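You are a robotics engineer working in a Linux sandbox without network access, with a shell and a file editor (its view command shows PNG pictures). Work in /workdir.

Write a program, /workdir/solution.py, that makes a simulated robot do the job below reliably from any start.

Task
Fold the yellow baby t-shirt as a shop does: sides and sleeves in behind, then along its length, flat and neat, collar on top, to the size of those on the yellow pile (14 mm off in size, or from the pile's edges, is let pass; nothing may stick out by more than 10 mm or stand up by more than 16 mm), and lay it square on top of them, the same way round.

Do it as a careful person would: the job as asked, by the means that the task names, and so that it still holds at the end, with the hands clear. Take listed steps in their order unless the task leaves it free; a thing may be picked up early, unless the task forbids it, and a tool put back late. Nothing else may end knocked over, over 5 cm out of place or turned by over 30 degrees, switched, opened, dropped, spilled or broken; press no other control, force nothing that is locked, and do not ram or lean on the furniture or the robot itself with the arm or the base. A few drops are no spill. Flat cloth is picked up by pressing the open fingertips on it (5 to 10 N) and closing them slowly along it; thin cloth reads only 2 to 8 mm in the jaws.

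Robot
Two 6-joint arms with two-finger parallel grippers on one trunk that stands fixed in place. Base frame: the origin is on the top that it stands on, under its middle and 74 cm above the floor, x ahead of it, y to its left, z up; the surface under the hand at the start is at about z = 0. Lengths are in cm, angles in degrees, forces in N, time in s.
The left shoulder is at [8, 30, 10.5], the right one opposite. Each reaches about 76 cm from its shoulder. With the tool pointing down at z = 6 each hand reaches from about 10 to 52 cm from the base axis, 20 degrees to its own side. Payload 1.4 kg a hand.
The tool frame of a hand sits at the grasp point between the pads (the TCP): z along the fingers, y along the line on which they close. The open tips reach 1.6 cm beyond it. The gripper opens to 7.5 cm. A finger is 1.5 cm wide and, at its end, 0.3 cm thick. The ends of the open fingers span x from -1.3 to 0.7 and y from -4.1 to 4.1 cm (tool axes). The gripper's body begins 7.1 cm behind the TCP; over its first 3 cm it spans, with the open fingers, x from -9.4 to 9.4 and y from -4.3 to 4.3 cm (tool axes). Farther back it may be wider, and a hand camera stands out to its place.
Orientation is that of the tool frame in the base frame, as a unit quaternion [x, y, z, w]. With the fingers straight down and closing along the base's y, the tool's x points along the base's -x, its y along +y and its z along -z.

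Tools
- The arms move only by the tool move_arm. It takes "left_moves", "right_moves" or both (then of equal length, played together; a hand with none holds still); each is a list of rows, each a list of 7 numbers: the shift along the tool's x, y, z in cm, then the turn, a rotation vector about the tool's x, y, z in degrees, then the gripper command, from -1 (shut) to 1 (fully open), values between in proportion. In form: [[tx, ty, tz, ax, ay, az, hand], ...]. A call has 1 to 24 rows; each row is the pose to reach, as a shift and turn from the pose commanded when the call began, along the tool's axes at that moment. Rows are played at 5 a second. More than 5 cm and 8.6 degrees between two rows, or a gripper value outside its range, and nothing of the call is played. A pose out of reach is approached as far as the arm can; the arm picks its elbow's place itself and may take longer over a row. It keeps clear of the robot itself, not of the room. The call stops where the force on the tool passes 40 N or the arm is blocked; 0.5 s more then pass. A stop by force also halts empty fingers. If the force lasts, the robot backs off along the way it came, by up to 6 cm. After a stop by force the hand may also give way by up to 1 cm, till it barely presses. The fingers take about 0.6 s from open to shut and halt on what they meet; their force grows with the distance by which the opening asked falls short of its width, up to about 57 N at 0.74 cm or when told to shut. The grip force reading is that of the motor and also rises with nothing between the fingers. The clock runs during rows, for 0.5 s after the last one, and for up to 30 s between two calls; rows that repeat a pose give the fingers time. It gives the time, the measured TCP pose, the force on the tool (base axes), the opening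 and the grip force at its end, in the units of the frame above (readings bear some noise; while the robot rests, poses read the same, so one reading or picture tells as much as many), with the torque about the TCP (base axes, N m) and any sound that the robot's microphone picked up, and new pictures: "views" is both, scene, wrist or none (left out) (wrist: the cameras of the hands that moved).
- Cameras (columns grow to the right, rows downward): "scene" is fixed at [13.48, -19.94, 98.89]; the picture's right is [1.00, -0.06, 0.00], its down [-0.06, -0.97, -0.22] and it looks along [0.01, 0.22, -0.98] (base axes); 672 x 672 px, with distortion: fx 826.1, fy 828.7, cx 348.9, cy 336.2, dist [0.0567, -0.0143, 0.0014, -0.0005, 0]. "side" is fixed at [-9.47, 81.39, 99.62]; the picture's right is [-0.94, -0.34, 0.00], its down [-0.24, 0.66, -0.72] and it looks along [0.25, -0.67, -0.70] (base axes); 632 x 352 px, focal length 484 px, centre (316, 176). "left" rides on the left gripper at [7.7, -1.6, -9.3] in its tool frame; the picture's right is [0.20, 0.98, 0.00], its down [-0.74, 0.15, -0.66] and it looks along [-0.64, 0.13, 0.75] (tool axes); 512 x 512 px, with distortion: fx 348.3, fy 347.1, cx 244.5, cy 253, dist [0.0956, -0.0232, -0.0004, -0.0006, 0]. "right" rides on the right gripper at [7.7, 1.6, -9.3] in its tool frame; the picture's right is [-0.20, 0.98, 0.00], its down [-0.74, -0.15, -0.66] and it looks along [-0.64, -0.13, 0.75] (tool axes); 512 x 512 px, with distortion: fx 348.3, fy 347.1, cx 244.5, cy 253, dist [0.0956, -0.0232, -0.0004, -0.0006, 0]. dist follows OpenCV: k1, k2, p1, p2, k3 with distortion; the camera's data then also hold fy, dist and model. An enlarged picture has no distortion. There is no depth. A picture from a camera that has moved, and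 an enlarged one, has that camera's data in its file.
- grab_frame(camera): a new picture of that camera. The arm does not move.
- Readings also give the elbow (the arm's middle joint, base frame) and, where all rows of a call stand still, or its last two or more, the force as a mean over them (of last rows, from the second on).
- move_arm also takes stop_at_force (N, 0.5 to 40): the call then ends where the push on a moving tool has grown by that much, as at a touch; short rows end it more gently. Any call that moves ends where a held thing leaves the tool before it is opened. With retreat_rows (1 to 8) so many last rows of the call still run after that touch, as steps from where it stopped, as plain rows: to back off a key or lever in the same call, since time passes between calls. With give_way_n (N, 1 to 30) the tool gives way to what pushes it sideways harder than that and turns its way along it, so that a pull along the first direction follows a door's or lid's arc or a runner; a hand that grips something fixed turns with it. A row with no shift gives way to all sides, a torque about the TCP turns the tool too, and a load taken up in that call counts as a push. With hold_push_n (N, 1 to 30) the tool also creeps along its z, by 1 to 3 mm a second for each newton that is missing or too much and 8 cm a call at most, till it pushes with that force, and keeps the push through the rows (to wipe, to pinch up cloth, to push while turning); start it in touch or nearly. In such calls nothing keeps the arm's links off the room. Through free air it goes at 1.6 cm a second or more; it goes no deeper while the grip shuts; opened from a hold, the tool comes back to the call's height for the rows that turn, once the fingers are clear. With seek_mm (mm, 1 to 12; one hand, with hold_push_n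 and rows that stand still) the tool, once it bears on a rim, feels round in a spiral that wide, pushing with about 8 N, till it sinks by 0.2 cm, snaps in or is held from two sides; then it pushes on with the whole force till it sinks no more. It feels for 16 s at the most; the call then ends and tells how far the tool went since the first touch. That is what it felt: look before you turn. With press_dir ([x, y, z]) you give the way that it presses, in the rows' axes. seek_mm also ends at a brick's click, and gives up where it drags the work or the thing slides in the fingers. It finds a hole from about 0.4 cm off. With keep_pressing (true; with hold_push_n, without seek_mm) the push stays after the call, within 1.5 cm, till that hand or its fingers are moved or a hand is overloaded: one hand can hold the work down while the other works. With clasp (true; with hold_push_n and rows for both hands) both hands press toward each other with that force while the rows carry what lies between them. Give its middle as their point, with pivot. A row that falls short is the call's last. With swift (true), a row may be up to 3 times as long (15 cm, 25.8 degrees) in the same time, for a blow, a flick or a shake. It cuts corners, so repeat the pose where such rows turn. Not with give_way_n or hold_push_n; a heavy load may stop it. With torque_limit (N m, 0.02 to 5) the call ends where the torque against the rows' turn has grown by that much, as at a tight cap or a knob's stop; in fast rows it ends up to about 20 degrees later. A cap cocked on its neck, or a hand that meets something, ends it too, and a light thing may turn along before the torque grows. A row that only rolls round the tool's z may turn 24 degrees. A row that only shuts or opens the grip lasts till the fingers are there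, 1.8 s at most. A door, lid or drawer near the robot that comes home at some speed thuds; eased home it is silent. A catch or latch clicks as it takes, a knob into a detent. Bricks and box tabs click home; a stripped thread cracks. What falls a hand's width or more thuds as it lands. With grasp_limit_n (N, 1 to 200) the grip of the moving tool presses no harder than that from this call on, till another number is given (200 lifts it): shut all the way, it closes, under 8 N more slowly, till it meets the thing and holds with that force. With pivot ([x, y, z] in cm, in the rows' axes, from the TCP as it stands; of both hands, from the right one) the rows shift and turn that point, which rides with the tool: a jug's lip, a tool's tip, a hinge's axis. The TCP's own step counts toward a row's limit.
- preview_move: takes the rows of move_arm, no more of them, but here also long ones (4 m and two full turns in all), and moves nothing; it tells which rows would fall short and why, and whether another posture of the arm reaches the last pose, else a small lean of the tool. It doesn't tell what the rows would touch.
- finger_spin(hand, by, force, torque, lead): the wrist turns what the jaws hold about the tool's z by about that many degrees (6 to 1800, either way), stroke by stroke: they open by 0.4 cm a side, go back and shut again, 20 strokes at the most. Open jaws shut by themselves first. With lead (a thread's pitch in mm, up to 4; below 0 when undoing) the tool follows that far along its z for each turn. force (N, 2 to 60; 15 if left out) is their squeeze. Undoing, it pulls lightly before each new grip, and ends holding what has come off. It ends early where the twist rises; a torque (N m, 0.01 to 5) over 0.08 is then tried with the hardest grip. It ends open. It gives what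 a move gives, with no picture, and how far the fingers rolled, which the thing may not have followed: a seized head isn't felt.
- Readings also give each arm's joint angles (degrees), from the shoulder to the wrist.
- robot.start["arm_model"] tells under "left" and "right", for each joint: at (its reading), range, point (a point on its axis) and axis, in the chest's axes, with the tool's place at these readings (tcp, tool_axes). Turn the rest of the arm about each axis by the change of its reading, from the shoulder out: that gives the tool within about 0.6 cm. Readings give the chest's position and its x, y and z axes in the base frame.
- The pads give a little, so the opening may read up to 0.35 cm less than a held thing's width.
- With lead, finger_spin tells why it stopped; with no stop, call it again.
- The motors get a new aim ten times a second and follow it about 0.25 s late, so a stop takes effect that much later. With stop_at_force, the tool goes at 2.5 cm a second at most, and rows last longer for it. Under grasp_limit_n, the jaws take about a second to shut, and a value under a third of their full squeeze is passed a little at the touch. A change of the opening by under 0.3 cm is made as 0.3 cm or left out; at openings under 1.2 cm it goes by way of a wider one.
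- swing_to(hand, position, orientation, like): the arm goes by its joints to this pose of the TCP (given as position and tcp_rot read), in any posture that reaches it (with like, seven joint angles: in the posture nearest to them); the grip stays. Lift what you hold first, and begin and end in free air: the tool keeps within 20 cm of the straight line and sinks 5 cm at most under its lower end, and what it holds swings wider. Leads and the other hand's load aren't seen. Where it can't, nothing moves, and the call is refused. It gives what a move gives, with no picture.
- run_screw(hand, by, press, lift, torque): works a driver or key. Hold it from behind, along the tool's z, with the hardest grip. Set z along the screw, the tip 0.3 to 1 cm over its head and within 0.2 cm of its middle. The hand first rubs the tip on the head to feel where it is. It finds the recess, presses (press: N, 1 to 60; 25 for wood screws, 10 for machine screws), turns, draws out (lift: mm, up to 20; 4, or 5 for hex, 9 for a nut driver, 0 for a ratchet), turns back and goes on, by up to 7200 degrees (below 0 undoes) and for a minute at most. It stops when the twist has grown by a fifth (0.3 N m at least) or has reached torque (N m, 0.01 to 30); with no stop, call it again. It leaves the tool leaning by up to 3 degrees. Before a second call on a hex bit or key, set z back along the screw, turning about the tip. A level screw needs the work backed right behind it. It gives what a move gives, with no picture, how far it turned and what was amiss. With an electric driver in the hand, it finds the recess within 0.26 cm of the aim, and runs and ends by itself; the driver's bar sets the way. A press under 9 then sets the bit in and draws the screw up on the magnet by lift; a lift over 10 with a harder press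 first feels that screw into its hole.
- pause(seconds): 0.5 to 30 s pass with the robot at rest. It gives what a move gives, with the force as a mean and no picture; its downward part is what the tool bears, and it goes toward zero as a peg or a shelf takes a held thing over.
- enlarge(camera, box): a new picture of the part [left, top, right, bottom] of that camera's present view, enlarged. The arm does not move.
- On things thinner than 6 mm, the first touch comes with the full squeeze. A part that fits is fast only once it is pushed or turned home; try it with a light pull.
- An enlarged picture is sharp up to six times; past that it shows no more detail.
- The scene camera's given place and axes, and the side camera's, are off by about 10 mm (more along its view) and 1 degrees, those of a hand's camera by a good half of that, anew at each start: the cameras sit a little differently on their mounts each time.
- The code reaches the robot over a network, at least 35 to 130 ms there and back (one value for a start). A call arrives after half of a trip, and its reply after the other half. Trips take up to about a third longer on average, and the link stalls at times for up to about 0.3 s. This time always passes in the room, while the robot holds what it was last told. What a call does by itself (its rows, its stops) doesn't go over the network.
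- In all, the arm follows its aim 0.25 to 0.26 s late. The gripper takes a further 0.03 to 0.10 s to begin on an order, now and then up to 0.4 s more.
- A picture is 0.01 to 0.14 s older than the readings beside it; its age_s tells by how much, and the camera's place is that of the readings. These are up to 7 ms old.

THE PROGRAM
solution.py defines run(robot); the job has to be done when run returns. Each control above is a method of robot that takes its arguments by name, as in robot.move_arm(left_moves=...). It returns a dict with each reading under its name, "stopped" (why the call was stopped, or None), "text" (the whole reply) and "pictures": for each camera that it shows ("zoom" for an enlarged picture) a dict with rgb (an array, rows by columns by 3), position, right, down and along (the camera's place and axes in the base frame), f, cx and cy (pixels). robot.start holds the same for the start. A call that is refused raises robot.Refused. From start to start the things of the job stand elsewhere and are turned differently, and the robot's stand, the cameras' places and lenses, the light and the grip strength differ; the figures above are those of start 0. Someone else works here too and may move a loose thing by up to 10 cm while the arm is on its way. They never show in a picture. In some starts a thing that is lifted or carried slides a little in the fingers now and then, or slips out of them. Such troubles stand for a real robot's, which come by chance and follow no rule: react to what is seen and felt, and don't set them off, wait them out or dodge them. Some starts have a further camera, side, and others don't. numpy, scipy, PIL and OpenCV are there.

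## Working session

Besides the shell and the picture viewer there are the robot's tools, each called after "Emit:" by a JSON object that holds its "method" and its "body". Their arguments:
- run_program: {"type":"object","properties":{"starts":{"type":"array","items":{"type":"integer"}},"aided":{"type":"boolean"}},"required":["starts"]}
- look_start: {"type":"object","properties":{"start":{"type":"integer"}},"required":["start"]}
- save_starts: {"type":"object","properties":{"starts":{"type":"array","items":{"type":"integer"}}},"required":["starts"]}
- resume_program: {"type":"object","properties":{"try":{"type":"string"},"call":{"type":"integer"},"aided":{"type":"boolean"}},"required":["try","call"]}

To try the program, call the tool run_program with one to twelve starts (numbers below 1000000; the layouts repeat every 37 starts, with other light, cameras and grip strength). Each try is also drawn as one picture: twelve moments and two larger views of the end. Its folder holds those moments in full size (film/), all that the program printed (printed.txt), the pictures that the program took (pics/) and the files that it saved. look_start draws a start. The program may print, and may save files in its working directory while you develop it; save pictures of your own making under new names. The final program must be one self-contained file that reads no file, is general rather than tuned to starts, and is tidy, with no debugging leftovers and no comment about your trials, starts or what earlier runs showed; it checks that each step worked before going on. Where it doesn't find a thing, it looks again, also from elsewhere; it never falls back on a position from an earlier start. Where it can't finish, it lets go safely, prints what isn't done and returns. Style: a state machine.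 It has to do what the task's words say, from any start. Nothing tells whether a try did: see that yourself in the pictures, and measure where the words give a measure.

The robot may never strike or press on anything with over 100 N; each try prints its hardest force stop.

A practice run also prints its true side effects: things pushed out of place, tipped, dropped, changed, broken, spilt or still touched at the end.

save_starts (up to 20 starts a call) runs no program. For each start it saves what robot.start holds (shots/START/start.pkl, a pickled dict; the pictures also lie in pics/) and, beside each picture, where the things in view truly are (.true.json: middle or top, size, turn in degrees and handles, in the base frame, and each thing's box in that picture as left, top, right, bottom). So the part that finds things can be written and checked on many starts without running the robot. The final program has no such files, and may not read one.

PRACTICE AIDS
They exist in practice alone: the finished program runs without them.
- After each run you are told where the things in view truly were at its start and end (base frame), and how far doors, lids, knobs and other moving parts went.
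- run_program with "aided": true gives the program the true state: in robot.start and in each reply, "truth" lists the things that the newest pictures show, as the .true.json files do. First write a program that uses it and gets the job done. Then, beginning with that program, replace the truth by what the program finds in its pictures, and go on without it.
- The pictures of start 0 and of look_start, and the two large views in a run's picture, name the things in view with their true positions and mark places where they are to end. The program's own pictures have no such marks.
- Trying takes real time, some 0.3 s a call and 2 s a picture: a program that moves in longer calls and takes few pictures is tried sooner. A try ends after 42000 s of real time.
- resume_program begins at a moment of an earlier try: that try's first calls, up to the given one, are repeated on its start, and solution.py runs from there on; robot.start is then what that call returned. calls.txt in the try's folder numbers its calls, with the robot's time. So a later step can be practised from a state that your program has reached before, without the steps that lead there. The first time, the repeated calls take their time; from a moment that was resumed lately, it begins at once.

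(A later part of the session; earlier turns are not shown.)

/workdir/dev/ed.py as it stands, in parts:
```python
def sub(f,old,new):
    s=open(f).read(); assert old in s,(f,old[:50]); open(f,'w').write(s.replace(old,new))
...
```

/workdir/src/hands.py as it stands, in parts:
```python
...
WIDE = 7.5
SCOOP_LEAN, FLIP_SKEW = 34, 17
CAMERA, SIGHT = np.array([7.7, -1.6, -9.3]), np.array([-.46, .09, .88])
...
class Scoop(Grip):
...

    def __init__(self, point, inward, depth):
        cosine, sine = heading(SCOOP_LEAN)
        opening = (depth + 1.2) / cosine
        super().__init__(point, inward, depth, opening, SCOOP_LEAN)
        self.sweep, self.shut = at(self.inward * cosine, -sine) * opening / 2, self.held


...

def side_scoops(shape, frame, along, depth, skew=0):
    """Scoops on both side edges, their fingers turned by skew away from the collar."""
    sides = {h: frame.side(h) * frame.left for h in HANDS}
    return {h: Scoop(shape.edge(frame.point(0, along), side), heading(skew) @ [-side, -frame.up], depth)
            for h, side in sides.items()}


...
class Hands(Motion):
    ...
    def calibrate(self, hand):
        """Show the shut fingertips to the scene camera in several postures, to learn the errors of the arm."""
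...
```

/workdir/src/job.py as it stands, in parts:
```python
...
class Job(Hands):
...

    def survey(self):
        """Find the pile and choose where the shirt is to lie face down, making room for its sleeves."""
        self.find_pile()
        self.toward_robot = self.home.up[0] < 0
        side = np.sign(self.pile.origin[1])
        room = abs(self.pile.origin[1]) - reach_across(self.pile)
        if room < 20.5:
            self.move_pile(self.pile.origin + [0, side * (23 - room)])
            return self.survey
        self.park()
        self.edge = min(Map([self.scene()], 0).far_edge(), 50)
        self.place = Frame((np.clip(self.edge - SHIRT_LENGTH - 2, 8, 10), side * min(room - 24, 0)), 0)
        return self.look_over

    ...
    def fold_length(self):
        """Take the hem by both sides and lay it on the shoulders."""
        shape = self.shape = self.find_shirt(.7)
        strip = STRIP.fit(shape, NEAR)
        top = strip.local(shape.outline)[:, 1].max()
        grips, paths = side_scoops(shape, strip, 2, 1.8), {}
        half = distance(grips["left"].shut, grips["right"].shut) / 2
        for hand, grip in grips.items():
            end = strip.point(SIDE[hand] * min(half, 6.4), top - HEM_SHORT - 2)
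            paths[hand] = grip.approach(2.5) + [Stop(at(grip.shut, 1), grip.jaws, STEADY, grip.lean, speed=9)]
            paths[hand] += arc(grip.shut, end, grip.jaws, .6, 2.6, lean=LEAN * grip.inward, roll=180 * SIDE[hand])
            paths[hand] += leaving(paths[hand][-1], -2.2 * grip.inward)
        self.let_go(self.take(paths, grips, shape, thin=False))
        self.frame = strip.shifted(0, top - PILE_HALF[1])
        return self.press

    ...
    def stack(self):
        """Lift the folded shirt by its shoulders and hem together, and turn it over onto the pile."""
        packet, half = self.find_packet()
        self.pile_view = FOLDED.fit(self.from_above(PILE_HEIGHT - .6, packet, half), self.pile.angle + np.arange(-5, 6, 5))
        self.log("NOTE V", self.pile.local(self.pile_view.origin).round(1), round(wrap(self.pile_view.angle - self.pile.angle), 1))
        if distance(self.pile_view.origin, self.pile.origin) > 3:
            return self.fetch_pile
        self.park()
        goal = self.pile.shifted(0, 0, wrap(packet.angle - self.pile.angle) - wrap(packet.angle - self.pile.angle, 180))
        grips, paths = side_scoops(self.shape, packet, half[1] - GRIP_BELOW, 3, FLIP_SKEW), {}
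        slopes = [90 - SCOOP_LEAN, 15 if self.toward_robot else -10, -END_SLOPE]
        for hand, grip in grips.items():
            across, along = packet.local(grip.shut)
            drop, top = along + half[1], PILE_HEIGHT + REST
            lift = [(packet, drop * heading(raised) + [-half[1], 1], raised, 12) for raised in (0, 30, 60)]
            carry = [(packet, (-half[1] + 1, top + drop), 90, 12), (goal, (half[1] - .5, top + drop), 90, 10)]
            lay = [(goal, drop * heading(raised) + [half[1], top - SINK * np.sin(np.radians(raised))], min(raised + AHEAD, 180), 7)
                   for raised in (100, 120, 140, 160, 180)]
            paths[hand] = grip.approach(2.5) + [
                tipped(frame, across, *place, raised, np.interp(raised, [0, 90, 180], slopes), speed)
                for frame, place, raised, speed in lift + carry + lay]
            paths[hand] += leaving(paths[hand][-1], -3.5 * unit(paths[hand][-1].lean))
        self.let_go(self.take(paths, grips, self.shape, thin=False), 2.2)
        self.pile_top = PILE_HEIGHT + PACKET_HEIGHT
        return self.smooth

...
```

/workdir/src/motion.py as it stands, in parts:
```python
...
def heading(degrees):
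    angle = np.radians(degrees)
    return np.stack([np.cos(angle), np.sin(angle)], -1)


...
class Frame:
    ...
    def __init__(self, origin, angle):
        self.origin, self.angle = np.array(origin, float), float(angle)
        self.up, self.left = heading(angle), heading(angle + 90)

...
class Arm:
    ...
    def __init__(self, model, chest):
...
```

```bash
cd /workdir && cat dev/j.py dev/k.py dev/ed.py dev/sum.py dev/last.py dev/grid.py dev/after.py dev/fake.py; echo ------; cat solution.py; echo -----; cat tmp/stub.py; echo ----; cat tmp/t7.py; cat tmp/c11.py
```

```text
"""dev harness round src/job.py"""
import sys,os,time,pickle,traceback; sys.path[:0]=['/workdir/src','/workdir/dev']
from job import *
import job,hands,vision
from h import variant,startno,Proxy,A
class DJ(Job):
    def __init__(s,robot,state=None):
        s.f=open('log.txt','w',buffering=1); s.t0=time.time(); s.n=0; s.keep=[]
        if not state: Job.__init__(s,Proxy(robot)); return
        s.robot=Proxy(robot); d=pickle.load(open(state if state[0]=='/' else '/workdir/runs/'+state+'.pkl','rb')); s.robot.calls=d.pop('calls'); s.robot.truth=d.pop('truth'); s.astray=set(); s.__dict__.update(d)
        if 'model' not in d:
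            st=pickle.load(open(f'/workdir/shots/{startno()}/start.pkl','rb')); s.model={h:Arm(st['arm_model'][h],A(st['chest position'])) for h in HANDS}; s.arm=dict(s.model); s.pile_view=None; s.toward_robot=s.home.up[0]<0
    def log(s,*a): print(*a,file=s.f)
    def save(s,name):
        d={k:v for k,v in s.__dict__.items() if k not in('f','robot','t0','keep','watch')}; d['reading']={k:v for k,v in s.reading.items() if k!='pictures'}
        pickle.dump(dict(d,calls=s.robot.calls,truth=s.robot.truth),open(name+'.pkl','wb'))
    def plan(s,paths):
        t=time.process_time(); p=super().plan(paths); s.last=p; return p
    def play(s,plan,*a,**k):
        if plan.done==0: s.log(f'  plan cost={plan.cost:.0f} clash={plan.clash:.1f}')
        super().play(plan,*a,**k)
    def send(s,nodes,**k):
        try: super().send(nodes,**k)
        finally:
            s.log(f"  #{s.robot.calls} t={s.reading['time_s']:.0f} w={time.time()-s.t0:.0f}",*[f"|{h[0]} {s.tip(h).round(1)} d={(s.tip(h)-s.aim[h][:3]).round(1)} {s.aim[h][3:].round()} o={s.opening(h)} f={s.reading[h+'_force'][2]}" for h in nodes])
    def rejoined(s,nodes): s.log('DETOUR',[l[:150] for l in s.reading['text'].split('\n') if 'reach' in l]); return super().rejoined(nodes)
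    def pinch(s,grips):
        c=s.robot.calls
        try: super().pinch(grips)
        finally: s.log('PINCH calls',s.robot.calls-c,*[(h[0],s.opening(h)) for h in grips])
    def offset(s,h,shape):
        o=super().offset(h,shape); s.log('OFFSET',h,o.round(2)); return o*getattr(s,'trust',1)
    def things(s): t=s.robot.truth; return [] if not t else t['things'] if isinstance(t,dict) else t
    def find_pile(s,**k):
        super().find_pile(**k); P=[x for x in s.things() if x['name'].startswith('folded')]; s.log('PILE',s.pile.origin.round(1),round(s.pile.angle%360),*[(x['centre'],x['yaw']+90) for x in P if x['centre'][2]>4])
    def find_shirt(s,*a,**k):
        sh=super().find_shirt(*a,**k); s.n+=1; v=sh.map.view; c=s.place.point(0,17) if s.place else sh.centre; s.picture(f'p{s.n:02d}',v,Frame(*((c,0) if sh.area>400 or not s.open_sides==[] or s.shape is None or sh.map.height<1 else (sh.centre,0))),26 if sh.map.height<1 else 15,sh.map.height,sh)
        x=[x for x in s.things() if x['name'].startswith('yellow baby')]; s.log('SHIRT',s.n,round(sh.area),*[f"top={t['top_z']} z={t['centre'][2]} open={t['lies_open']}" for t in x]); return sh
    def picture(s,name,v,F,half,z,sh=None,n=420):
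        U,L=np.meshgrid(np.linspace(half,-half,n),np.linspace(half,-half,n),indexing='ij'); im=cv2.remap(v.rgb,v.pixels(np.dstack([F.point(L,U),np.full(U.shape,z)])).astype(np.float32),None,cv2.INTER_CUBIC)
        if sh is not None:
            for l in ((half-F.local(sh.outline[::4]))*n/2/half).astype(int): cv2.circle(im,tuple(int(x) for x in l),0,(255,0,0),-1)
        cv2.imwrite(name+'.jpg',im[...,::-1])
    def stacked(s,name):
        s.park(); s.n+=1; s.picture(f'p{s.n:02d}',s.scene(),Frame(s.pile.origin,0),15,7.6)
        T=s.things(); x=[x for x in T if x['name'].startswith('yellow baby')]; P=[p for p in T if p['name'].startswith('folded') and p['centre'][2]>4]
        F=Frame(P[0]['centre'][:2],P[0]['yaw']+90) if P else s.pile
        if x: s.log('NOTE',name,'top',x[0]['top_z'],'mid',F.local(x[0]['centre'][:2]).round(1),'neck',F.local(x[0]['neck'][:2]).round(1),'corners',[(*F.local(c[:2]).round(1).tolist(),c[2]) for c in x[0]['corners']],'pile',F.origin,F.angle)
    def smooth(s): s.stacked('laid'); return super().smooth()
    def square_up(s): s.stacked('square'); return super().square_up()
    def overlook(s,p):
        v=super().overlook(p); s.n+=1; cv2.imwrite(f'p{s.n:02d}.jpg',v.rgb[...,::-1]); s.log('OVER',np.round(p),v.position.round(1)); return v
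    def recal(s): s.park(); s.calibration=Calibration(s.robot.grab_frame(camera='scene')['pictures']['scene'])
    def side(s,name,c,half=25):
        try: v=View(s.robot.grab_frame(camera='side')['pictures']['side'])
        except Exception: return
        m=v.pixels(A(c,float)); r=min(170,half*v.lens[0,0]/distance(c,v.position)); m=np.clip(m,r,A(v.rgb.shape[1::-1])-r)
        cv2.imwrite(name+'.jpg',cv2.resize(s.robot.enlarge(camera='side',box=[int(x) for x in(*(m-r),*(m+r))])['pictures']['zoom']['rgb'],(500,500))[...,::-1])
    def drive(s,first='survey',until=None,limit=30):
        state=getattr(s,first); errs=0
        for k in range(limit):
            name=s.name=state.__name__; s.log('STATE',name,'call',s.robot.calls); s.save(f'{name}_{s.robot.calls}')
            if name==until: break
            try: state=state()
            except Trouble as e:
                s.log('TROUBLE',e); print('TROUBLE',name,str(e)[:80]); errs+=1
                if errs>2: break
                try: s.shift({h:(0,0,0) for h in HANDS},opening=4)
                except Trouble: pass
            if state is None: break
    watch={}; name=""
    def snap(s,hands,half=16):
        c=np.mean([s.tip(h) for h in hands],0); s.n+=1
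        if len(hands)==1:
            h=next(iter(hands)); cv2.imwrite(f'p{s.n:02d}.jpg',s.robot.grab_frame(camera=h)['pictures'][h]['rgb'][...,::-1]); s.n+=1
        s.side(f'p{s.n:02d}',[c[0],c[1],max(c[2]-6,2)],half)
    def let_go(s,plan,opening=2):
        W=s.watch.get(s.name,())
        for i in W:
            if 0<=i<len(plan.marks)-3: s.play(plan,i); s.snap(plan.nodes)
        s.play(plan,-3)
        if -3 in W: s.snap(plan.nodes)
        s.shift({h:(0,0,0) for h in plan.nodes},opening=opening)
        if -2 in W: s.snap(plan.nodes)
        s.play(plan)
        if -1 in W: s.snap(plan.nodes)
    def rest(s):
        try: s.go({h:[Stop((40,30*SIDE[h],16),90,HOLD,(0,0))] for h in HANDS})
        except Trouble: pass
"""flip study"""
from j import *
class Done(Exception): pass
class K(DJ):
    def snap(s,hands,half=14):
        c=np.mean([s.tip(h) for h in hands],0)
        s.n+=1; s.picture(f'p{s.n:02d}',s.scene(),Frame(c[:2],0),13,c[2])
        if s.stop_at is not None and s.last.done>=s.last.marks[s.stop_at]: raise Done
    stop_at=None
    def wr(s,hands=HANDS):
        for h in hands:
            v=View(s.robot.grab_frame(camera=h)['pictures'][h]); m=np.clip(v.pixels(s.tip(h)).astype(int),150,362)
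            s.n+=1; cv2.imwrite(f'p{s.n:02d}.jpg',v.rgb[m[1]-150:m[1]+150,m[0]-150:m[0]+150,::-1])
def sub(f,old,new):
    s=open(f).read(); assert old in s,(f,old[:50]); open(f,'w').write(s.replace(old,new))
def between(f,a,b,new):
    s=open(f).read(); i=s.index(a); j=s.index(b,i) if b else len(s); open(f,'w').write(s[:i]+new+s[j:])
M,V,H,J=('/workdir/src/'+n+'.py' for n in('motion','vision','hands','job')); D='/workdir/dev/j.py'
import sys,glob,re
for r in sorted(glob.glob(f'/workdir/runs/{sys.argv[1]}*'),key=lambda r:(int(r.split("start")[-1].split("_")[0]),r)):
    o=[]
    for l in open(r+'/log.txt'):
        w=l.split()
        if l.startswith('STATE'): o.append(f'>{w[1][:7]}@{w[3]}')
        elif l.startswith('DETOUR'): m=re.search(r'(left|right) hand.*\(row \d+: ([^;]*)',l); o.append('D:'+(m.group(1)[0]+m.group(2)[-12:] if m else ''))
        elif l.startswith('PINCH') and w[2]!='1': o.append('P'+w[2])
        elif l.startswith('OFFSET') and '-o' in sys.argv: o.append(re.sub(r'\s+',',',l[12:].strip()))
        elif l.startswith('TROUBLE'): o.append('!'+l[8:50].strip())
        elif l.startswith('NOTE'): o.append(l[5:].strip())
        elif re.match(r'\w*Error',l): o.append(l[:100].strip())
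    print(r.split('start')[-1],*[x for i,x in enumerate(o) if i==0 or x!=o[i-1]])
import sys,glob,os,cv2,numpy as np
# last.py RUN N : the last N looks of each start
T=[]; n=int(sys.argv[2]); s=int(os.environ.get('S',230))
for r in sorted(glob.glob(f'/workdir/runs/{sys.argv[1]}*'),key=lambda r:(int(r.split("start")[-1].split("_")[0]),r)):
    F=sorted(glob.glob(r+'/'+os.environ.get('G','p*')+'.jpg'))[-n:]
    for f in F: im=cv2.resize(cv2.imread(f),(s,s),interpolation=cv2.INTER_AREA); cv2.putText(im,r.split("start")[-1]+os.path.basename(f)[:-4],(3,16),0,.55,(0,0,255),2); T.append(im)
    T+=[np.zeros((s,s,3),np.uint8)]*((n-len(F))*(len(glob.glob(f"/workdir/runs/{sys.argv[1]}*"))>1))
c=min(len(T),int(os.environ.get('C',6))); T+=[0*T[0]]*(-len(T)%c)
cv2.imwrite('/workdir/tmp/a.jpg',np.vstack([np.hstack(T[i:i+c]) for i in range(0,len(T),c)]),[1,92])
import sys,glob,os,cv2,numpy as np
# grid.py RUN start:first-last ... : chosen looks
T=[]; s=int(os.environ.get('S',250))
for a in sys.argv[2:]:
    k,r=a.split(':'); 
    for part in r.split(','):
        lo,hi=(part.split('-')+[part])[:2] if '-' in part else (part,part)
        for i in range(int(lo),int(hi)+1):
            f=f'/workdir/runs/{sys.argv[1]}_start{k}/p{i:02d}.jpg'
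            im=cv2.resize(cv2.imread(f),(s,s),interpolation=cv2.INTER_AREA) if os.path.exists(f) else np.zeros((s,s,3),np.uint8)
            cv2.putText(im,f'{k}p{i}',(3,16),0,.55,(0,0,255),2); T.append(im)
c=min(len(T),int(os.environ.get('C',6))); T+=[0*T[0]]*(-len(T)%c)
cv2.imwrite('/workdir/tmp/a.jpg',np.vstack([np.hstack(T[i:i+c]) for i in range(0,len(T),c)]),[1,92])
import sys,glob,os,cv2,numpy as np
# after.py RUN state [before] : the look after each run of a state
T=[]; s=int(os.environ.get('S',230))
for r in sorted(glob.glob(f'/workdir/runs/{sys.argv[1]}*'),key=lambda r:(int(r.split("start")[-1].split("_")[0]),r)):
    want=False; last=None
    for l in open(r+'/log.txt'):
        w=l.split()
        if l.startswith('STATE') and w[1]==sys.argv[2]: want=w[3]
        if l.startswith('SHIRT'):
            if want:
                for n in ([last] if len(sys.argv)>3 else [])+[int(w[1])]:
                    im=cv2.resize(cv2.imread(f'{r}/p{n:02d}.jpg'),(s,s),interpolation=cv2.INTER_AREA); cv2.putText(im,f'{r.split("start")[-1]}p{n}@{want}',(3,16),0,.5,(0,0,255),2); T.append(im)
            want=False; last=int(w[1])
c=min(len(T),int(os.environ.get('C',6))); T+=[0*T[0]]*(-len(T)%c)
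cv2.imwrite('/workdir/tmp/a.jpg',np.vstack([np.hstack(T[i:i+c]) for i in range(0,len(T),c)]),[1,92])
"""dry run on a saved start: the robot does what it is told, the scene picture never changes"""
from j import *
class Fake:
    Refused=ValueError
    def __init__(s,k): s.start=pickle.load(open(f'/workdir/shots/{k}/start.pkl','rb')); s.r=dict(s.start,stopped=None,text='')
    def grab_frame(s,camera): return dict(pictures=s.start['pictures'])
    def move_arm(s,**k):
        s.r=dict(s.r)
        for h in HANDS:
            if h+'_moves' in k:
                m=A(k[h+'_moves']); d=np.diff(np.vstack([np.zeros(7),m]),axis=0); assert np.linalg.norm(d[:,:3],axis=1).max()<5,'long row'
                R=Rotation.from_quat(s.r[h+'_tcp_rot']); s.r[h+'_position']=s.r[h+'_position']+R.apply(m[-1,:3]); s.r[h+'_tcp_rot']=(R*Rotation.from_rotvec(m[-1,3:6],degrees=True)).as_quat(); s.r[h+'_opening']=max(.3,(m[-1,6]+1)*3.75)
        return s.r
------
import sys; sys.path.insert(0,'/workdir/dev')
from k import *
import job
class X(K):
    def pinch(s,grips): super().pinch(grips); s.wr()
def run(robot):
    b=X(robot,'086_start22/fold_length_91'); b.n=0; b.watch=dict(stack=(6,))
    d=pickle.load(open('/workdir/runs/109_start22/cal.pkl','rb'))
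    for h in HANDS: b.correct(h,arm_errors(b.model[h],d['calibration'].view(pickle.load(open('/workdir/shots/22/start.pkl','rb'))['pictures']['scene']),*map(A,d['sightings'][h]))[0])
    try:
        b.drive('press_sides',limit=24)
    except Done: pass
    except Exception: b.log(traceback.format_exc()); print('CRASH')
    b.rest()
-----
import sys; sys.path.insert(0,'/workdir/dev')
from j import *
def run(robot):
    b=DJ(robot)
    try: b.drive(limit=45); b.save(f'end_{b.robot.calls}')
    except Exception: b.log(traceback.format_exc()); print('CRASH')
    b.rest()
----
import sys; sys.path.insert(0,'/workdir/dev')
from fake import *
def synth(pat,F,h=.4):
    m=Map([View(pickle.load(open('/workdir/shots/0/start.pkl','rb'))['pictures']['scene'])],h); m.labels[:]=TABLE; m.rgb[:]=(150,120,20)
    n=len(pat.points)//2; P=np.vstack([pat.points[:n],pat.points[n:][::-1]]); mask=np.zeros(GRID.shape[:2],np.uint8); cv2.fillPoly(mask,[cells(F.point(*P.T)).T[:,::-1].astype(np.int32)],1); return Shape(mask>0,m)
def last(n=1): return [l.strip()[5:40] for l in open('log.txt') if 'plan' in l][-n:]
def show(b,ix): return [[b.last.nodes[h][b.last.marks[i]][3:].round().astype(int).tolist() for i in ix] for h in b.last.nodes]
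def T(name,f,ix=None):
    try: f(); print(name,last(),show(b,ix) if ix else '')
    except Trouble as e: print(name,e,last())
    b.park()
RECT=Pattern(('a',(0,-8.7),(8.1,-8.7)),('b',(8.1,-8.7),(8.1,8.7)),('c',(8.1,8.7),(0,8.7)))
b=DJ(Fake(28)); b.pile=b.home=Frame((26,33),170); b.edge=45; b.confirm=lambda s:None; b.offset=lambda h,s:0; b.find_pile=lambda **k:0
if __name__=='__main__':
  for x,y in((8,-3),(10,3)):
    F=b.place=Frame((x,y),0); b.park(); b.find_shirt=lambda *a:synth(FLAT,F); T('side',lambda:b.look_over()()); T('respread',b.spread,(1,))
    b.frame=Frame((45,y),180); b.shape=synth(FLAT,b.frame); T('turn',b.turn_over,(1,-3))
    b.frame=F; b.find_shirt=lambda *a:synth(STRIP,F); T('pats',b.press_sides); T('length',b.fold_length,(1,2,5,-3))
  for s,base in((1,180),(-1,0)):
    for a in(-38,0,38):
      b.pile=Frame(STATION*[1,s],base+a); K=b.frame=Frame(BESIDE_PILE*[1,s],base); b.find_shirt=lambda *a:synth(RECT,K); b.pile_top=6; T(f'stack{s,a}',b.stack,(1,-3))
  for p in((16,50),(19,54),(34,40),(22,-32)):
      b.pile=Frame(p,180); T(f'fetch{p}',lambda:b.move_pile(STATION*[1,np.sign(p[1])]),(2,-2))
from t7 import *
import hands
def cl():
    L=[l for l in open('log.txt') if 'plan' in l][-2:]; return '/'.join(l.split()[1][5:] for l in L[-1:])+':'+str(max(float(l.split('clash=')[1]) for l in L))
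for lean,skew in((34,0),(27,0),(30,-12)):
  hands.SCOOP_LEAN=lean; import job; job.side_scoops=lambda s,f,a,d,k=0:hands.side_scoops(s,f,a,d,skew)
  for x,y in((8.5,0),(11.5,0),(11.5,-2),(11.5,-3.5)):
    o=[]
    for e4 in(0,-6,6):
      for h in HANDS: b.correct(h,A([0,0,0,e4,0,0,0,0,0]))
      F=b.frame=b.place=Frame((x,y),0); b.find_shirt=lambda *a:synth(STRIP,F)
      try: b.fold_length()
      except Trouble: pass
      o.append(cl()+str([int(n[1,3]) for n in b.last.nodes.values()])); b.park()
    print(lean,skew,x,y,*o)
```

```bash
cd /workdir; cat dev/h.py | head -60
```

```text
"""dev harness round src/motion.py"""
import sys,os,time,pickle; sys.path[:0]=['/workdir/src','/workdir/dev']
from motion import *
from lib import project,topview,rigid2
from tv import grid
A=np.array
REF=[[21.0, 5.8, 0.2], [18.4, 2.6, 0.2], [28.9, -4.2, 0.2], [13.4, -1.0, 1.2],[16.7, 9.4, 0.3]]
def startno(): return int(os.getcwd().split('start')[-1].split('_')[0]) if 'start' in os.getcwd() else 0
def variant():
    import fcntl
    with open('/workdir/tmp/queue','r+') as f:
        fcntl.flock(f,fcntl.LOCK_EX); L=f.read().split('\n'); f.seek(0); f.truncate(); f.write('\n'.join(L[1:]))
    print('variant',L[0]); return eval('dict('+L[0]+')')
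class Proxy:
    def __init__(s,robot): s._r=robot; s.start=robot.start; s.Refused=robot.Refused; s.calls=0; s.truth=robot.start.get('truth')
    def __getattr__(s,n):
        def f(**k):
            r=getattr(s._r,n)(**k); s.calls+=1
            if r.get('truth'): s.truth=r['truth']
            return r
        return f
class Dev(Motion):
    def __init__(s,robot,state=None):
        s.f=open('log.txt','w',buffering=1); s.t0=time.time(); s.mem={}; s.start=startno(); s.tag=''
        if not state: return super().__init__(Proxy(robot))
        s.robot=Proxy(robot); d=pickle.load(open('/workdir/runs/'+state+'.pkl','rb')); s.robot.calls,s.robot.truth=d.pop('calls'),d.pop('truth'); s.__dict__.update(d); s.pile_top=6
        if not isinstance(s.pile,Frame): s.pile=Frame(s.mem['pile'][:2],s.mem['pyaw']+90)
    def log(s,*a): print(*a,file=s.f)
    def save(s,name):
        s.log('SAVE',name,s.robot.calls); pickle.dump(dict({k:getattr(s,k) for k in('arm','aim','grip','reading','mem','pile')},calls=s.robot.calls,truth=s.robot.truth),open(name+'.pkl','wb'))
    def things(s): t=s.robot.truth; return t['things'] if isinstance(t,dict) else t
    def shirt(s): return next((x for x in s.things() if x['name'].startswith('yellow baby')),None)
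    def plan(s,paths):
        t=time.process_time(); p=super().plan(paths); s.log(f'  plan cost={p.cost:.1f} clash={p.clash:.1f} cpu={time.process_time()-t:.1f}'); return p
    def send(s,nodes,**k):
        try: super().send(nodes,**k)
        except Trouble as e: s.log('TROUBLE',e,[l for l in s.reading['text'].split('\n') if 'reach' in l]); raise
        finally:
            s.log(f"{s.tag} #{s.robot.calls} t={s.reading['time_s']} w={time.time()-s.t0:.0f}",*[f"| {h[0]} {s.tip(h).round(1)} d={(s.tip(h)-s.aim[h][:3]).round(1)} {s.aim[h][3:].round()} o={s.opening(h)}" for h in nodes])
    def cam(s,c):
        if c not in s.mem: s.mem[c]={k:v for k,v in s.robot.grab_frame(camera=c)['pictures'][c].items() if k!='rgb'}
        return s.mem[c]
    def zoom(s,name,c,half=24,z=0):
        cam=s.cam('scene'); u=project(cam,A([[c[0]+i*half,c[1]+j*half,z] for i in(-1,1) for j in(-1,1)])); m=project(cam,at(c,z))[0]; r=min(335,np.linalg.norm(u[0]-u[1])*.58)
        m=np.clip(m,r,672-r); p=s.robot.enlarge(camera='scene',box=[int(v) for v in(*(m-r),*(m+r))])['pictures']['zoom']
        x,y,res=(c[0]-half,c[0]+half),(c[1]-half,c[1]+half),300/half
        cv2.imwrite(name+'.jpg',grid(topview(p,z,x,y,res),x,y,res)[...,::-1])
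        x=s.shirt() if s.robot.truth else None
        if x: s.log('   truth',name,*[f'{k}={x[k]}'.replace(' ','') for k in('centre','top_z','own_corners','neck','lies_open','corners') if k in x])
    def sideview(s,name,c,half=15):
        cam=s.cam('side'); m=project(cam,A(c,float))[0]; r=min(170,half*cam['f']/distance(c,cam['position'])); m=np.clip(m,r,[632-r,352-r])
        cv2.imwrite(name+'.jpg',cv2.resize(s.robot.enlarge(camera='side',box=[int(v) for v in(*(m-r),*(m+r))])['pictures']['zoom']['rgb'],(600,600))[...,::-1])
    def approach(s,tracks,z=-.8,lean=None):
        """tracks: hand -> [(point,jaws), stops...]"""
        paths={}
        for h,t in tracks.items():
            p,j=t[0]
            l=lean[h] if lean else (0,0); paths[h]=[Stop(at(p,9),j,FREE,l),Stop(at(p,max(z,0)+3.3),j,TOUCH,l),Stop(at(p,z),j,TOUCH,l,speed=9)]+list(t[1:])
        return s.plan(paths)
    def pinch(s,plan,op=4,over=1):
```

View /workdir/start0/pics/000_scene.png

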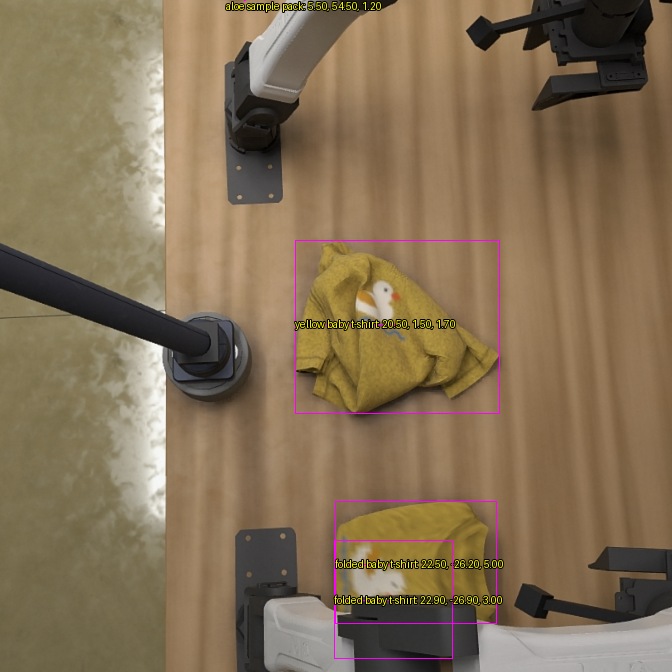

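```bash
cd /workdir && cat > tmp/e1.py <<'EOF'
import sys; sys.path.insert(0,'/workdir/dev')
from ed import *
sub(H,'''    def __init__(self, point, inward, depth):
        cosine, sine = heading(SCOOP_LEAN)
        opening = (depth + 1.2) / cosine
        super().__init__(point, inward, depth, opening, SCOOP_LEAN)''','''    def __init__(self, point, inward, depth, lean):
        cosine, sine = heading(lean)
        opening = (depth + 1.2) / cosine
        super().__init__(point, inward, depth, opening, lean)''')
sub(H,'def side_scoops(shape, frame, along, depth, skew=0):','def side_scoops(shape, frame, along, depth, lean, skew=0):')
sub(H,'heading(skew) @ [-side, -frame.up], depth)','heading(skew) @ [-side, -frame.up], depth, lean)')
sub(H,'SCOOP_LEAN, FLIP_SKEW = 34, 17','HEM_LEAN, SCOOP_LEAN, FLIP_SKEW = 28, 34, 17')
sub(J,'side_scoops(shape, strip, 2, 1.8)','side_scoops(shape, strip, 2, 1.8, HEM_LEAN)')
sub(J,'half[1] - GRIP_BELOW, 3, FLIP_SKEW)','half[1] - GRIP_BELOW, 3, SCOOP_LEAN, FLIP_SKEW)')
sub(J,'''    def survey(self):
''','''    def learn_arms(self):
        """Find out how far each hand truly is from where it is read."""
        for hand in HANDS:
            if self.arm[hand] is self.model[hand]:
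                self.calibrate(hand)
        return self.survey

    def survey(self):
''')
sub(J,"np.clip(self.edge - SHIRT_LENGTH - 2, 8, 10)","np.clip(self.edge - SHIRT_LENGTH + .5, 8.5, 11.5)")
sub(D,"first='survey'","first='learn_arms'")
EOF
python3 tmp/e1.py; python3 dev/sum.py 110; tail -20 runs/110_start22/log.txt | cut -c1-250
```

```text
22 >press_s@91 >fold_le@94 D:rrobot's body P14 !the fingers do not get hold of the cloth >fold_le@115 D:rrobot's body !a pose is out of reach >fold_le@127 D:rrobot's body !a pose is out of reach
DETOUR ["right hand out of reach, approached as far as the arm can: row 3 (row 3: the arm would meet the robot's body; short by 1.4 cm and 0.0 degrees)"]
DETOUR ["right hand out of reach, approached as far as the arm can: row 1 (row 1: the arm would meet the robot's body; short by 2.6 cm and 0.0 degrees)"]
DETOUR ["right hand out of reach, approached as far as the arm can: row 1 (row 1: the arm would meet the robot's body; short by 2.6 cm and 0.0 degrees)"]
  #126 t=310 w=190 |l [10.   7.3  1.5] d=[-0.   0.1  1.2] [-179.    0.  -34.] o=3.6 f=25.0 |r [10.2 -8.8  2.8] d=[0. 0. 0.] [-179.   -1.   34.] o=3.6 f=0.2
TROUBLE a pose is out of reach
  #127 t=313 w=192 |l [10.   7.3  1.9] d=[-0.1  0.1  1.7] [-179.    0.  -34.] o=4.01 f=0.8 |r [10.3 -8.9  2.6] d=[ 0.  -0.1 -0.2] [-179.   -1.   34.] o=4.01 f=-0.1
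STATE fold_length call 127
  plan cost=4 clash=-1.3
  #129 t=320 w=197 |l [15.1 50.4 13.9] d=[ 0.1  0.4 -0.1] [-24.   9.   2.] o=4.01 f=4.1 |r [ 15.1 -49.9  14.2] d=[0.1 0.1 0.2] [-336.    9.  -10.] o=4.01 f=1.9
SHIRT 3 527 top=3.0 z=0.8 open=0.57
  plan cost=14 clash=-0.8
  #133 t=328 w=205 |l [10.   7.3  3.4] d=[-0.   0.1 -0.1] [-179.    0.  -34.] o=3.6 f=0.9 |r [10.2 -8.8  3.6] d=[-0.  -0.   0.1] [-179.   -0.   34.] o=3.6 f=2.1
  plan cost=6 clash=-0.8
DETOUR ["right hand out of reach, approached as far as the arm can: row 3 (row 3: the arm would meet the robot's body; short by 1.4 cm and 0.0 degrees)"]
DETOUR ["right hand out of reach, approached as far as the arm can: row 1 (row 1: the arm would meet the robot's body; short by 2.5 cm and 0.0 degrees)"]
DETOUR ["right hand out of reach, approached as far as the arm can: row 1 (row 1: the arm would meet the robot's body; short by 2.7 cm and 0.0 degrees)"]
  #138 t=333 w=210 |l [10.   7.4  1.5] d=[-0.1  0.2  1.2] [-179.    0.  -34.] o=3.6 f=24.9 |r [10.2 -8.7  2.8] d=[0. 0. 0.] [-179.   -0.   34.] o=3.6 f=0.6
TROUBLE a pose is out of reach
  plan cost=5 clash=-1.8
  #140 t=340 w=219 |l [39.9 29.8 16. ] d=[-0.1 -0.2 -0. ] [ 0. 14. -0.] o=3.6 f=-2.3 |r [ 40.  -30.1  15.8] d=[ 0.  -0.1 -0.2] [-360.   22.   -0.] o=3.6 f=3.7
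```

Emit:
{"method": "resume_program", "body": {"try": "086_start22", "call": 91, "aided": true}}

```text
start 22: the program ran to its end; ended at 484 s after 70 calls; force stops 0; side effects: tee pile was pushed out of place; picture: runs/111_start22/film.png
truly, at the start (base frame, cm): yellow baby t-shirt middle [24.3, -2.8, 1.7], its own corners (two of the hem, then the upper outer ends) [[23.6, -7.1, 0.2], [26.3, -4.0, 0.2], [16.2, 3.3, 0.2], [31.6, -0.7, 1.2]], the middle of its top edge [27.7, -10.9, 0.3], 35% lying open; folded baby t-shirt middle [30.1, 31.6, 5.0], turned 65.0 degrees; folded baby t-shirt middle [30.3, 32.9, 3.0], turned 66.0 degrees; folded baby t-shirt middle [29.6, 32.4, 1.0], turned 63.0 degrees; rose sample pack middle [25.0, -54.5, 1.2], turned 85.0 degrees; camomile sample pack middle [15.5, -54.5, 1.2], turned 92.0 degrees
truly, at the end (base frame, cm): yellow baby t-shirt middle [35.2, -7.2, 1.0], its own corners (two of the hem, then the upper outer ends) [[42.2, -12.6, 1.9], [43.0, 0.3, 1.4], [34.5, -10.9, 1.2], [37.3, -4.5, 1.1]], the middle of its top edge [45.2, -5.4, 0.4], 33% lying open; aloe sample pack middle [34.5, -54.5, 1.2], turned 94.0 degrees; rose sample pack middle [25.0, -54.5, 1.2], turned 85.0 degrees; camomile sample pack middle [15.5, -54.5, 1.2], turned 92.0 degrees; folded baby t-shirt middle [18.3, 0.1, 5.0], turned 93.0 degrees; folded baby t-shirt middle [17.9, 0.5, 3.0], turned 95.0 degrees; folded baby t-shirt middle [17.4, 0.1, 1.0], turned 92.0 degrees
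TROUBLE stack no clear path for the arms
TROUBLE stack no clear path for the arms
TROUBLE stack no clear path for the arms
```

```bash
cd /workdir && python3 dev/sum.py 111; grep -E "PINCH|plan|STATE|PILE|SHIRT" runs/111_start22/log.txt | cut -c1-120 | tail -32; S=300 C=5 python3 dev/last.py 111 15
```

```text
22 >press_s@91 >fold_le@94 P2 >press@108 K [17.1 17.3] -1 >turn_pa@114 K [18. 18.] 1 >turn_pa@118 K [18.  18.2] 2 >fetch_p@121 >fetch_p@128 >fetch_p@135 >fetch_p@142 >stack@145 K [19.4 17.7] -7 V [-0.   0.1] 0.0 !no clear path for the arms >stack@151 K [19.4 17.7] -7 V [0.  0.1] -0.3 !no clear path for the arms >stack@156 K [19.4 17.7] -7 V [0.1 0.1] -0.6 !no clear path for the arms
STATE fetch_pile call 135
  plan cost=2 clash=-1.3
  plan cost=2 clash=-1.6
PILE [18. -0.] 189 ([18.2, -0.2, 5.0], 186.0)
  plan cost=2 clash=-1.9
  plan cost=1 clash=-1.6
  plan cost=2 clash=-2.0
PILE [18.   0.3] 186 ([18.3, 0.1, 5.0], 183.0)
STATE fetch_pile call 142
  plan cost=2 clash=-1.3
  plan cost=2 clash=-1.6
PILE [18.   0.3] 186 ([18.3, 0.1, 5.0], 183.0)
STATE stack call 145
  plan cost=2 clash=-1.3
  plan cost=19 clash=-1.6
SHIRT 15 278 top=2.7 z=1.0 open=0.33
  plan cost=1 clash=-2.1
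  plan cost=2 clash=-1.3
  plan cost=230 clash=1.4
STATE stack call 151
  plan cost=19 clash=-1.6
SHIRT 18 278 top=2.7 z=1.0 open=0.33
  plan cost=1 clash=-2.1
  plan cost=2 clash=-1.3
  plan cost=231 clash=1.4
STATE stack call 156
  plan cost=19 clash=-1.6
SHIRT 21 278 top=2.7 z=1.0 open=0.33
  plan cost=1 clash=-2.1
  plan cost=2 clash=-1.3
  plan cost=234 clash=1.5
  plan cost=1 clash=-1.8
```

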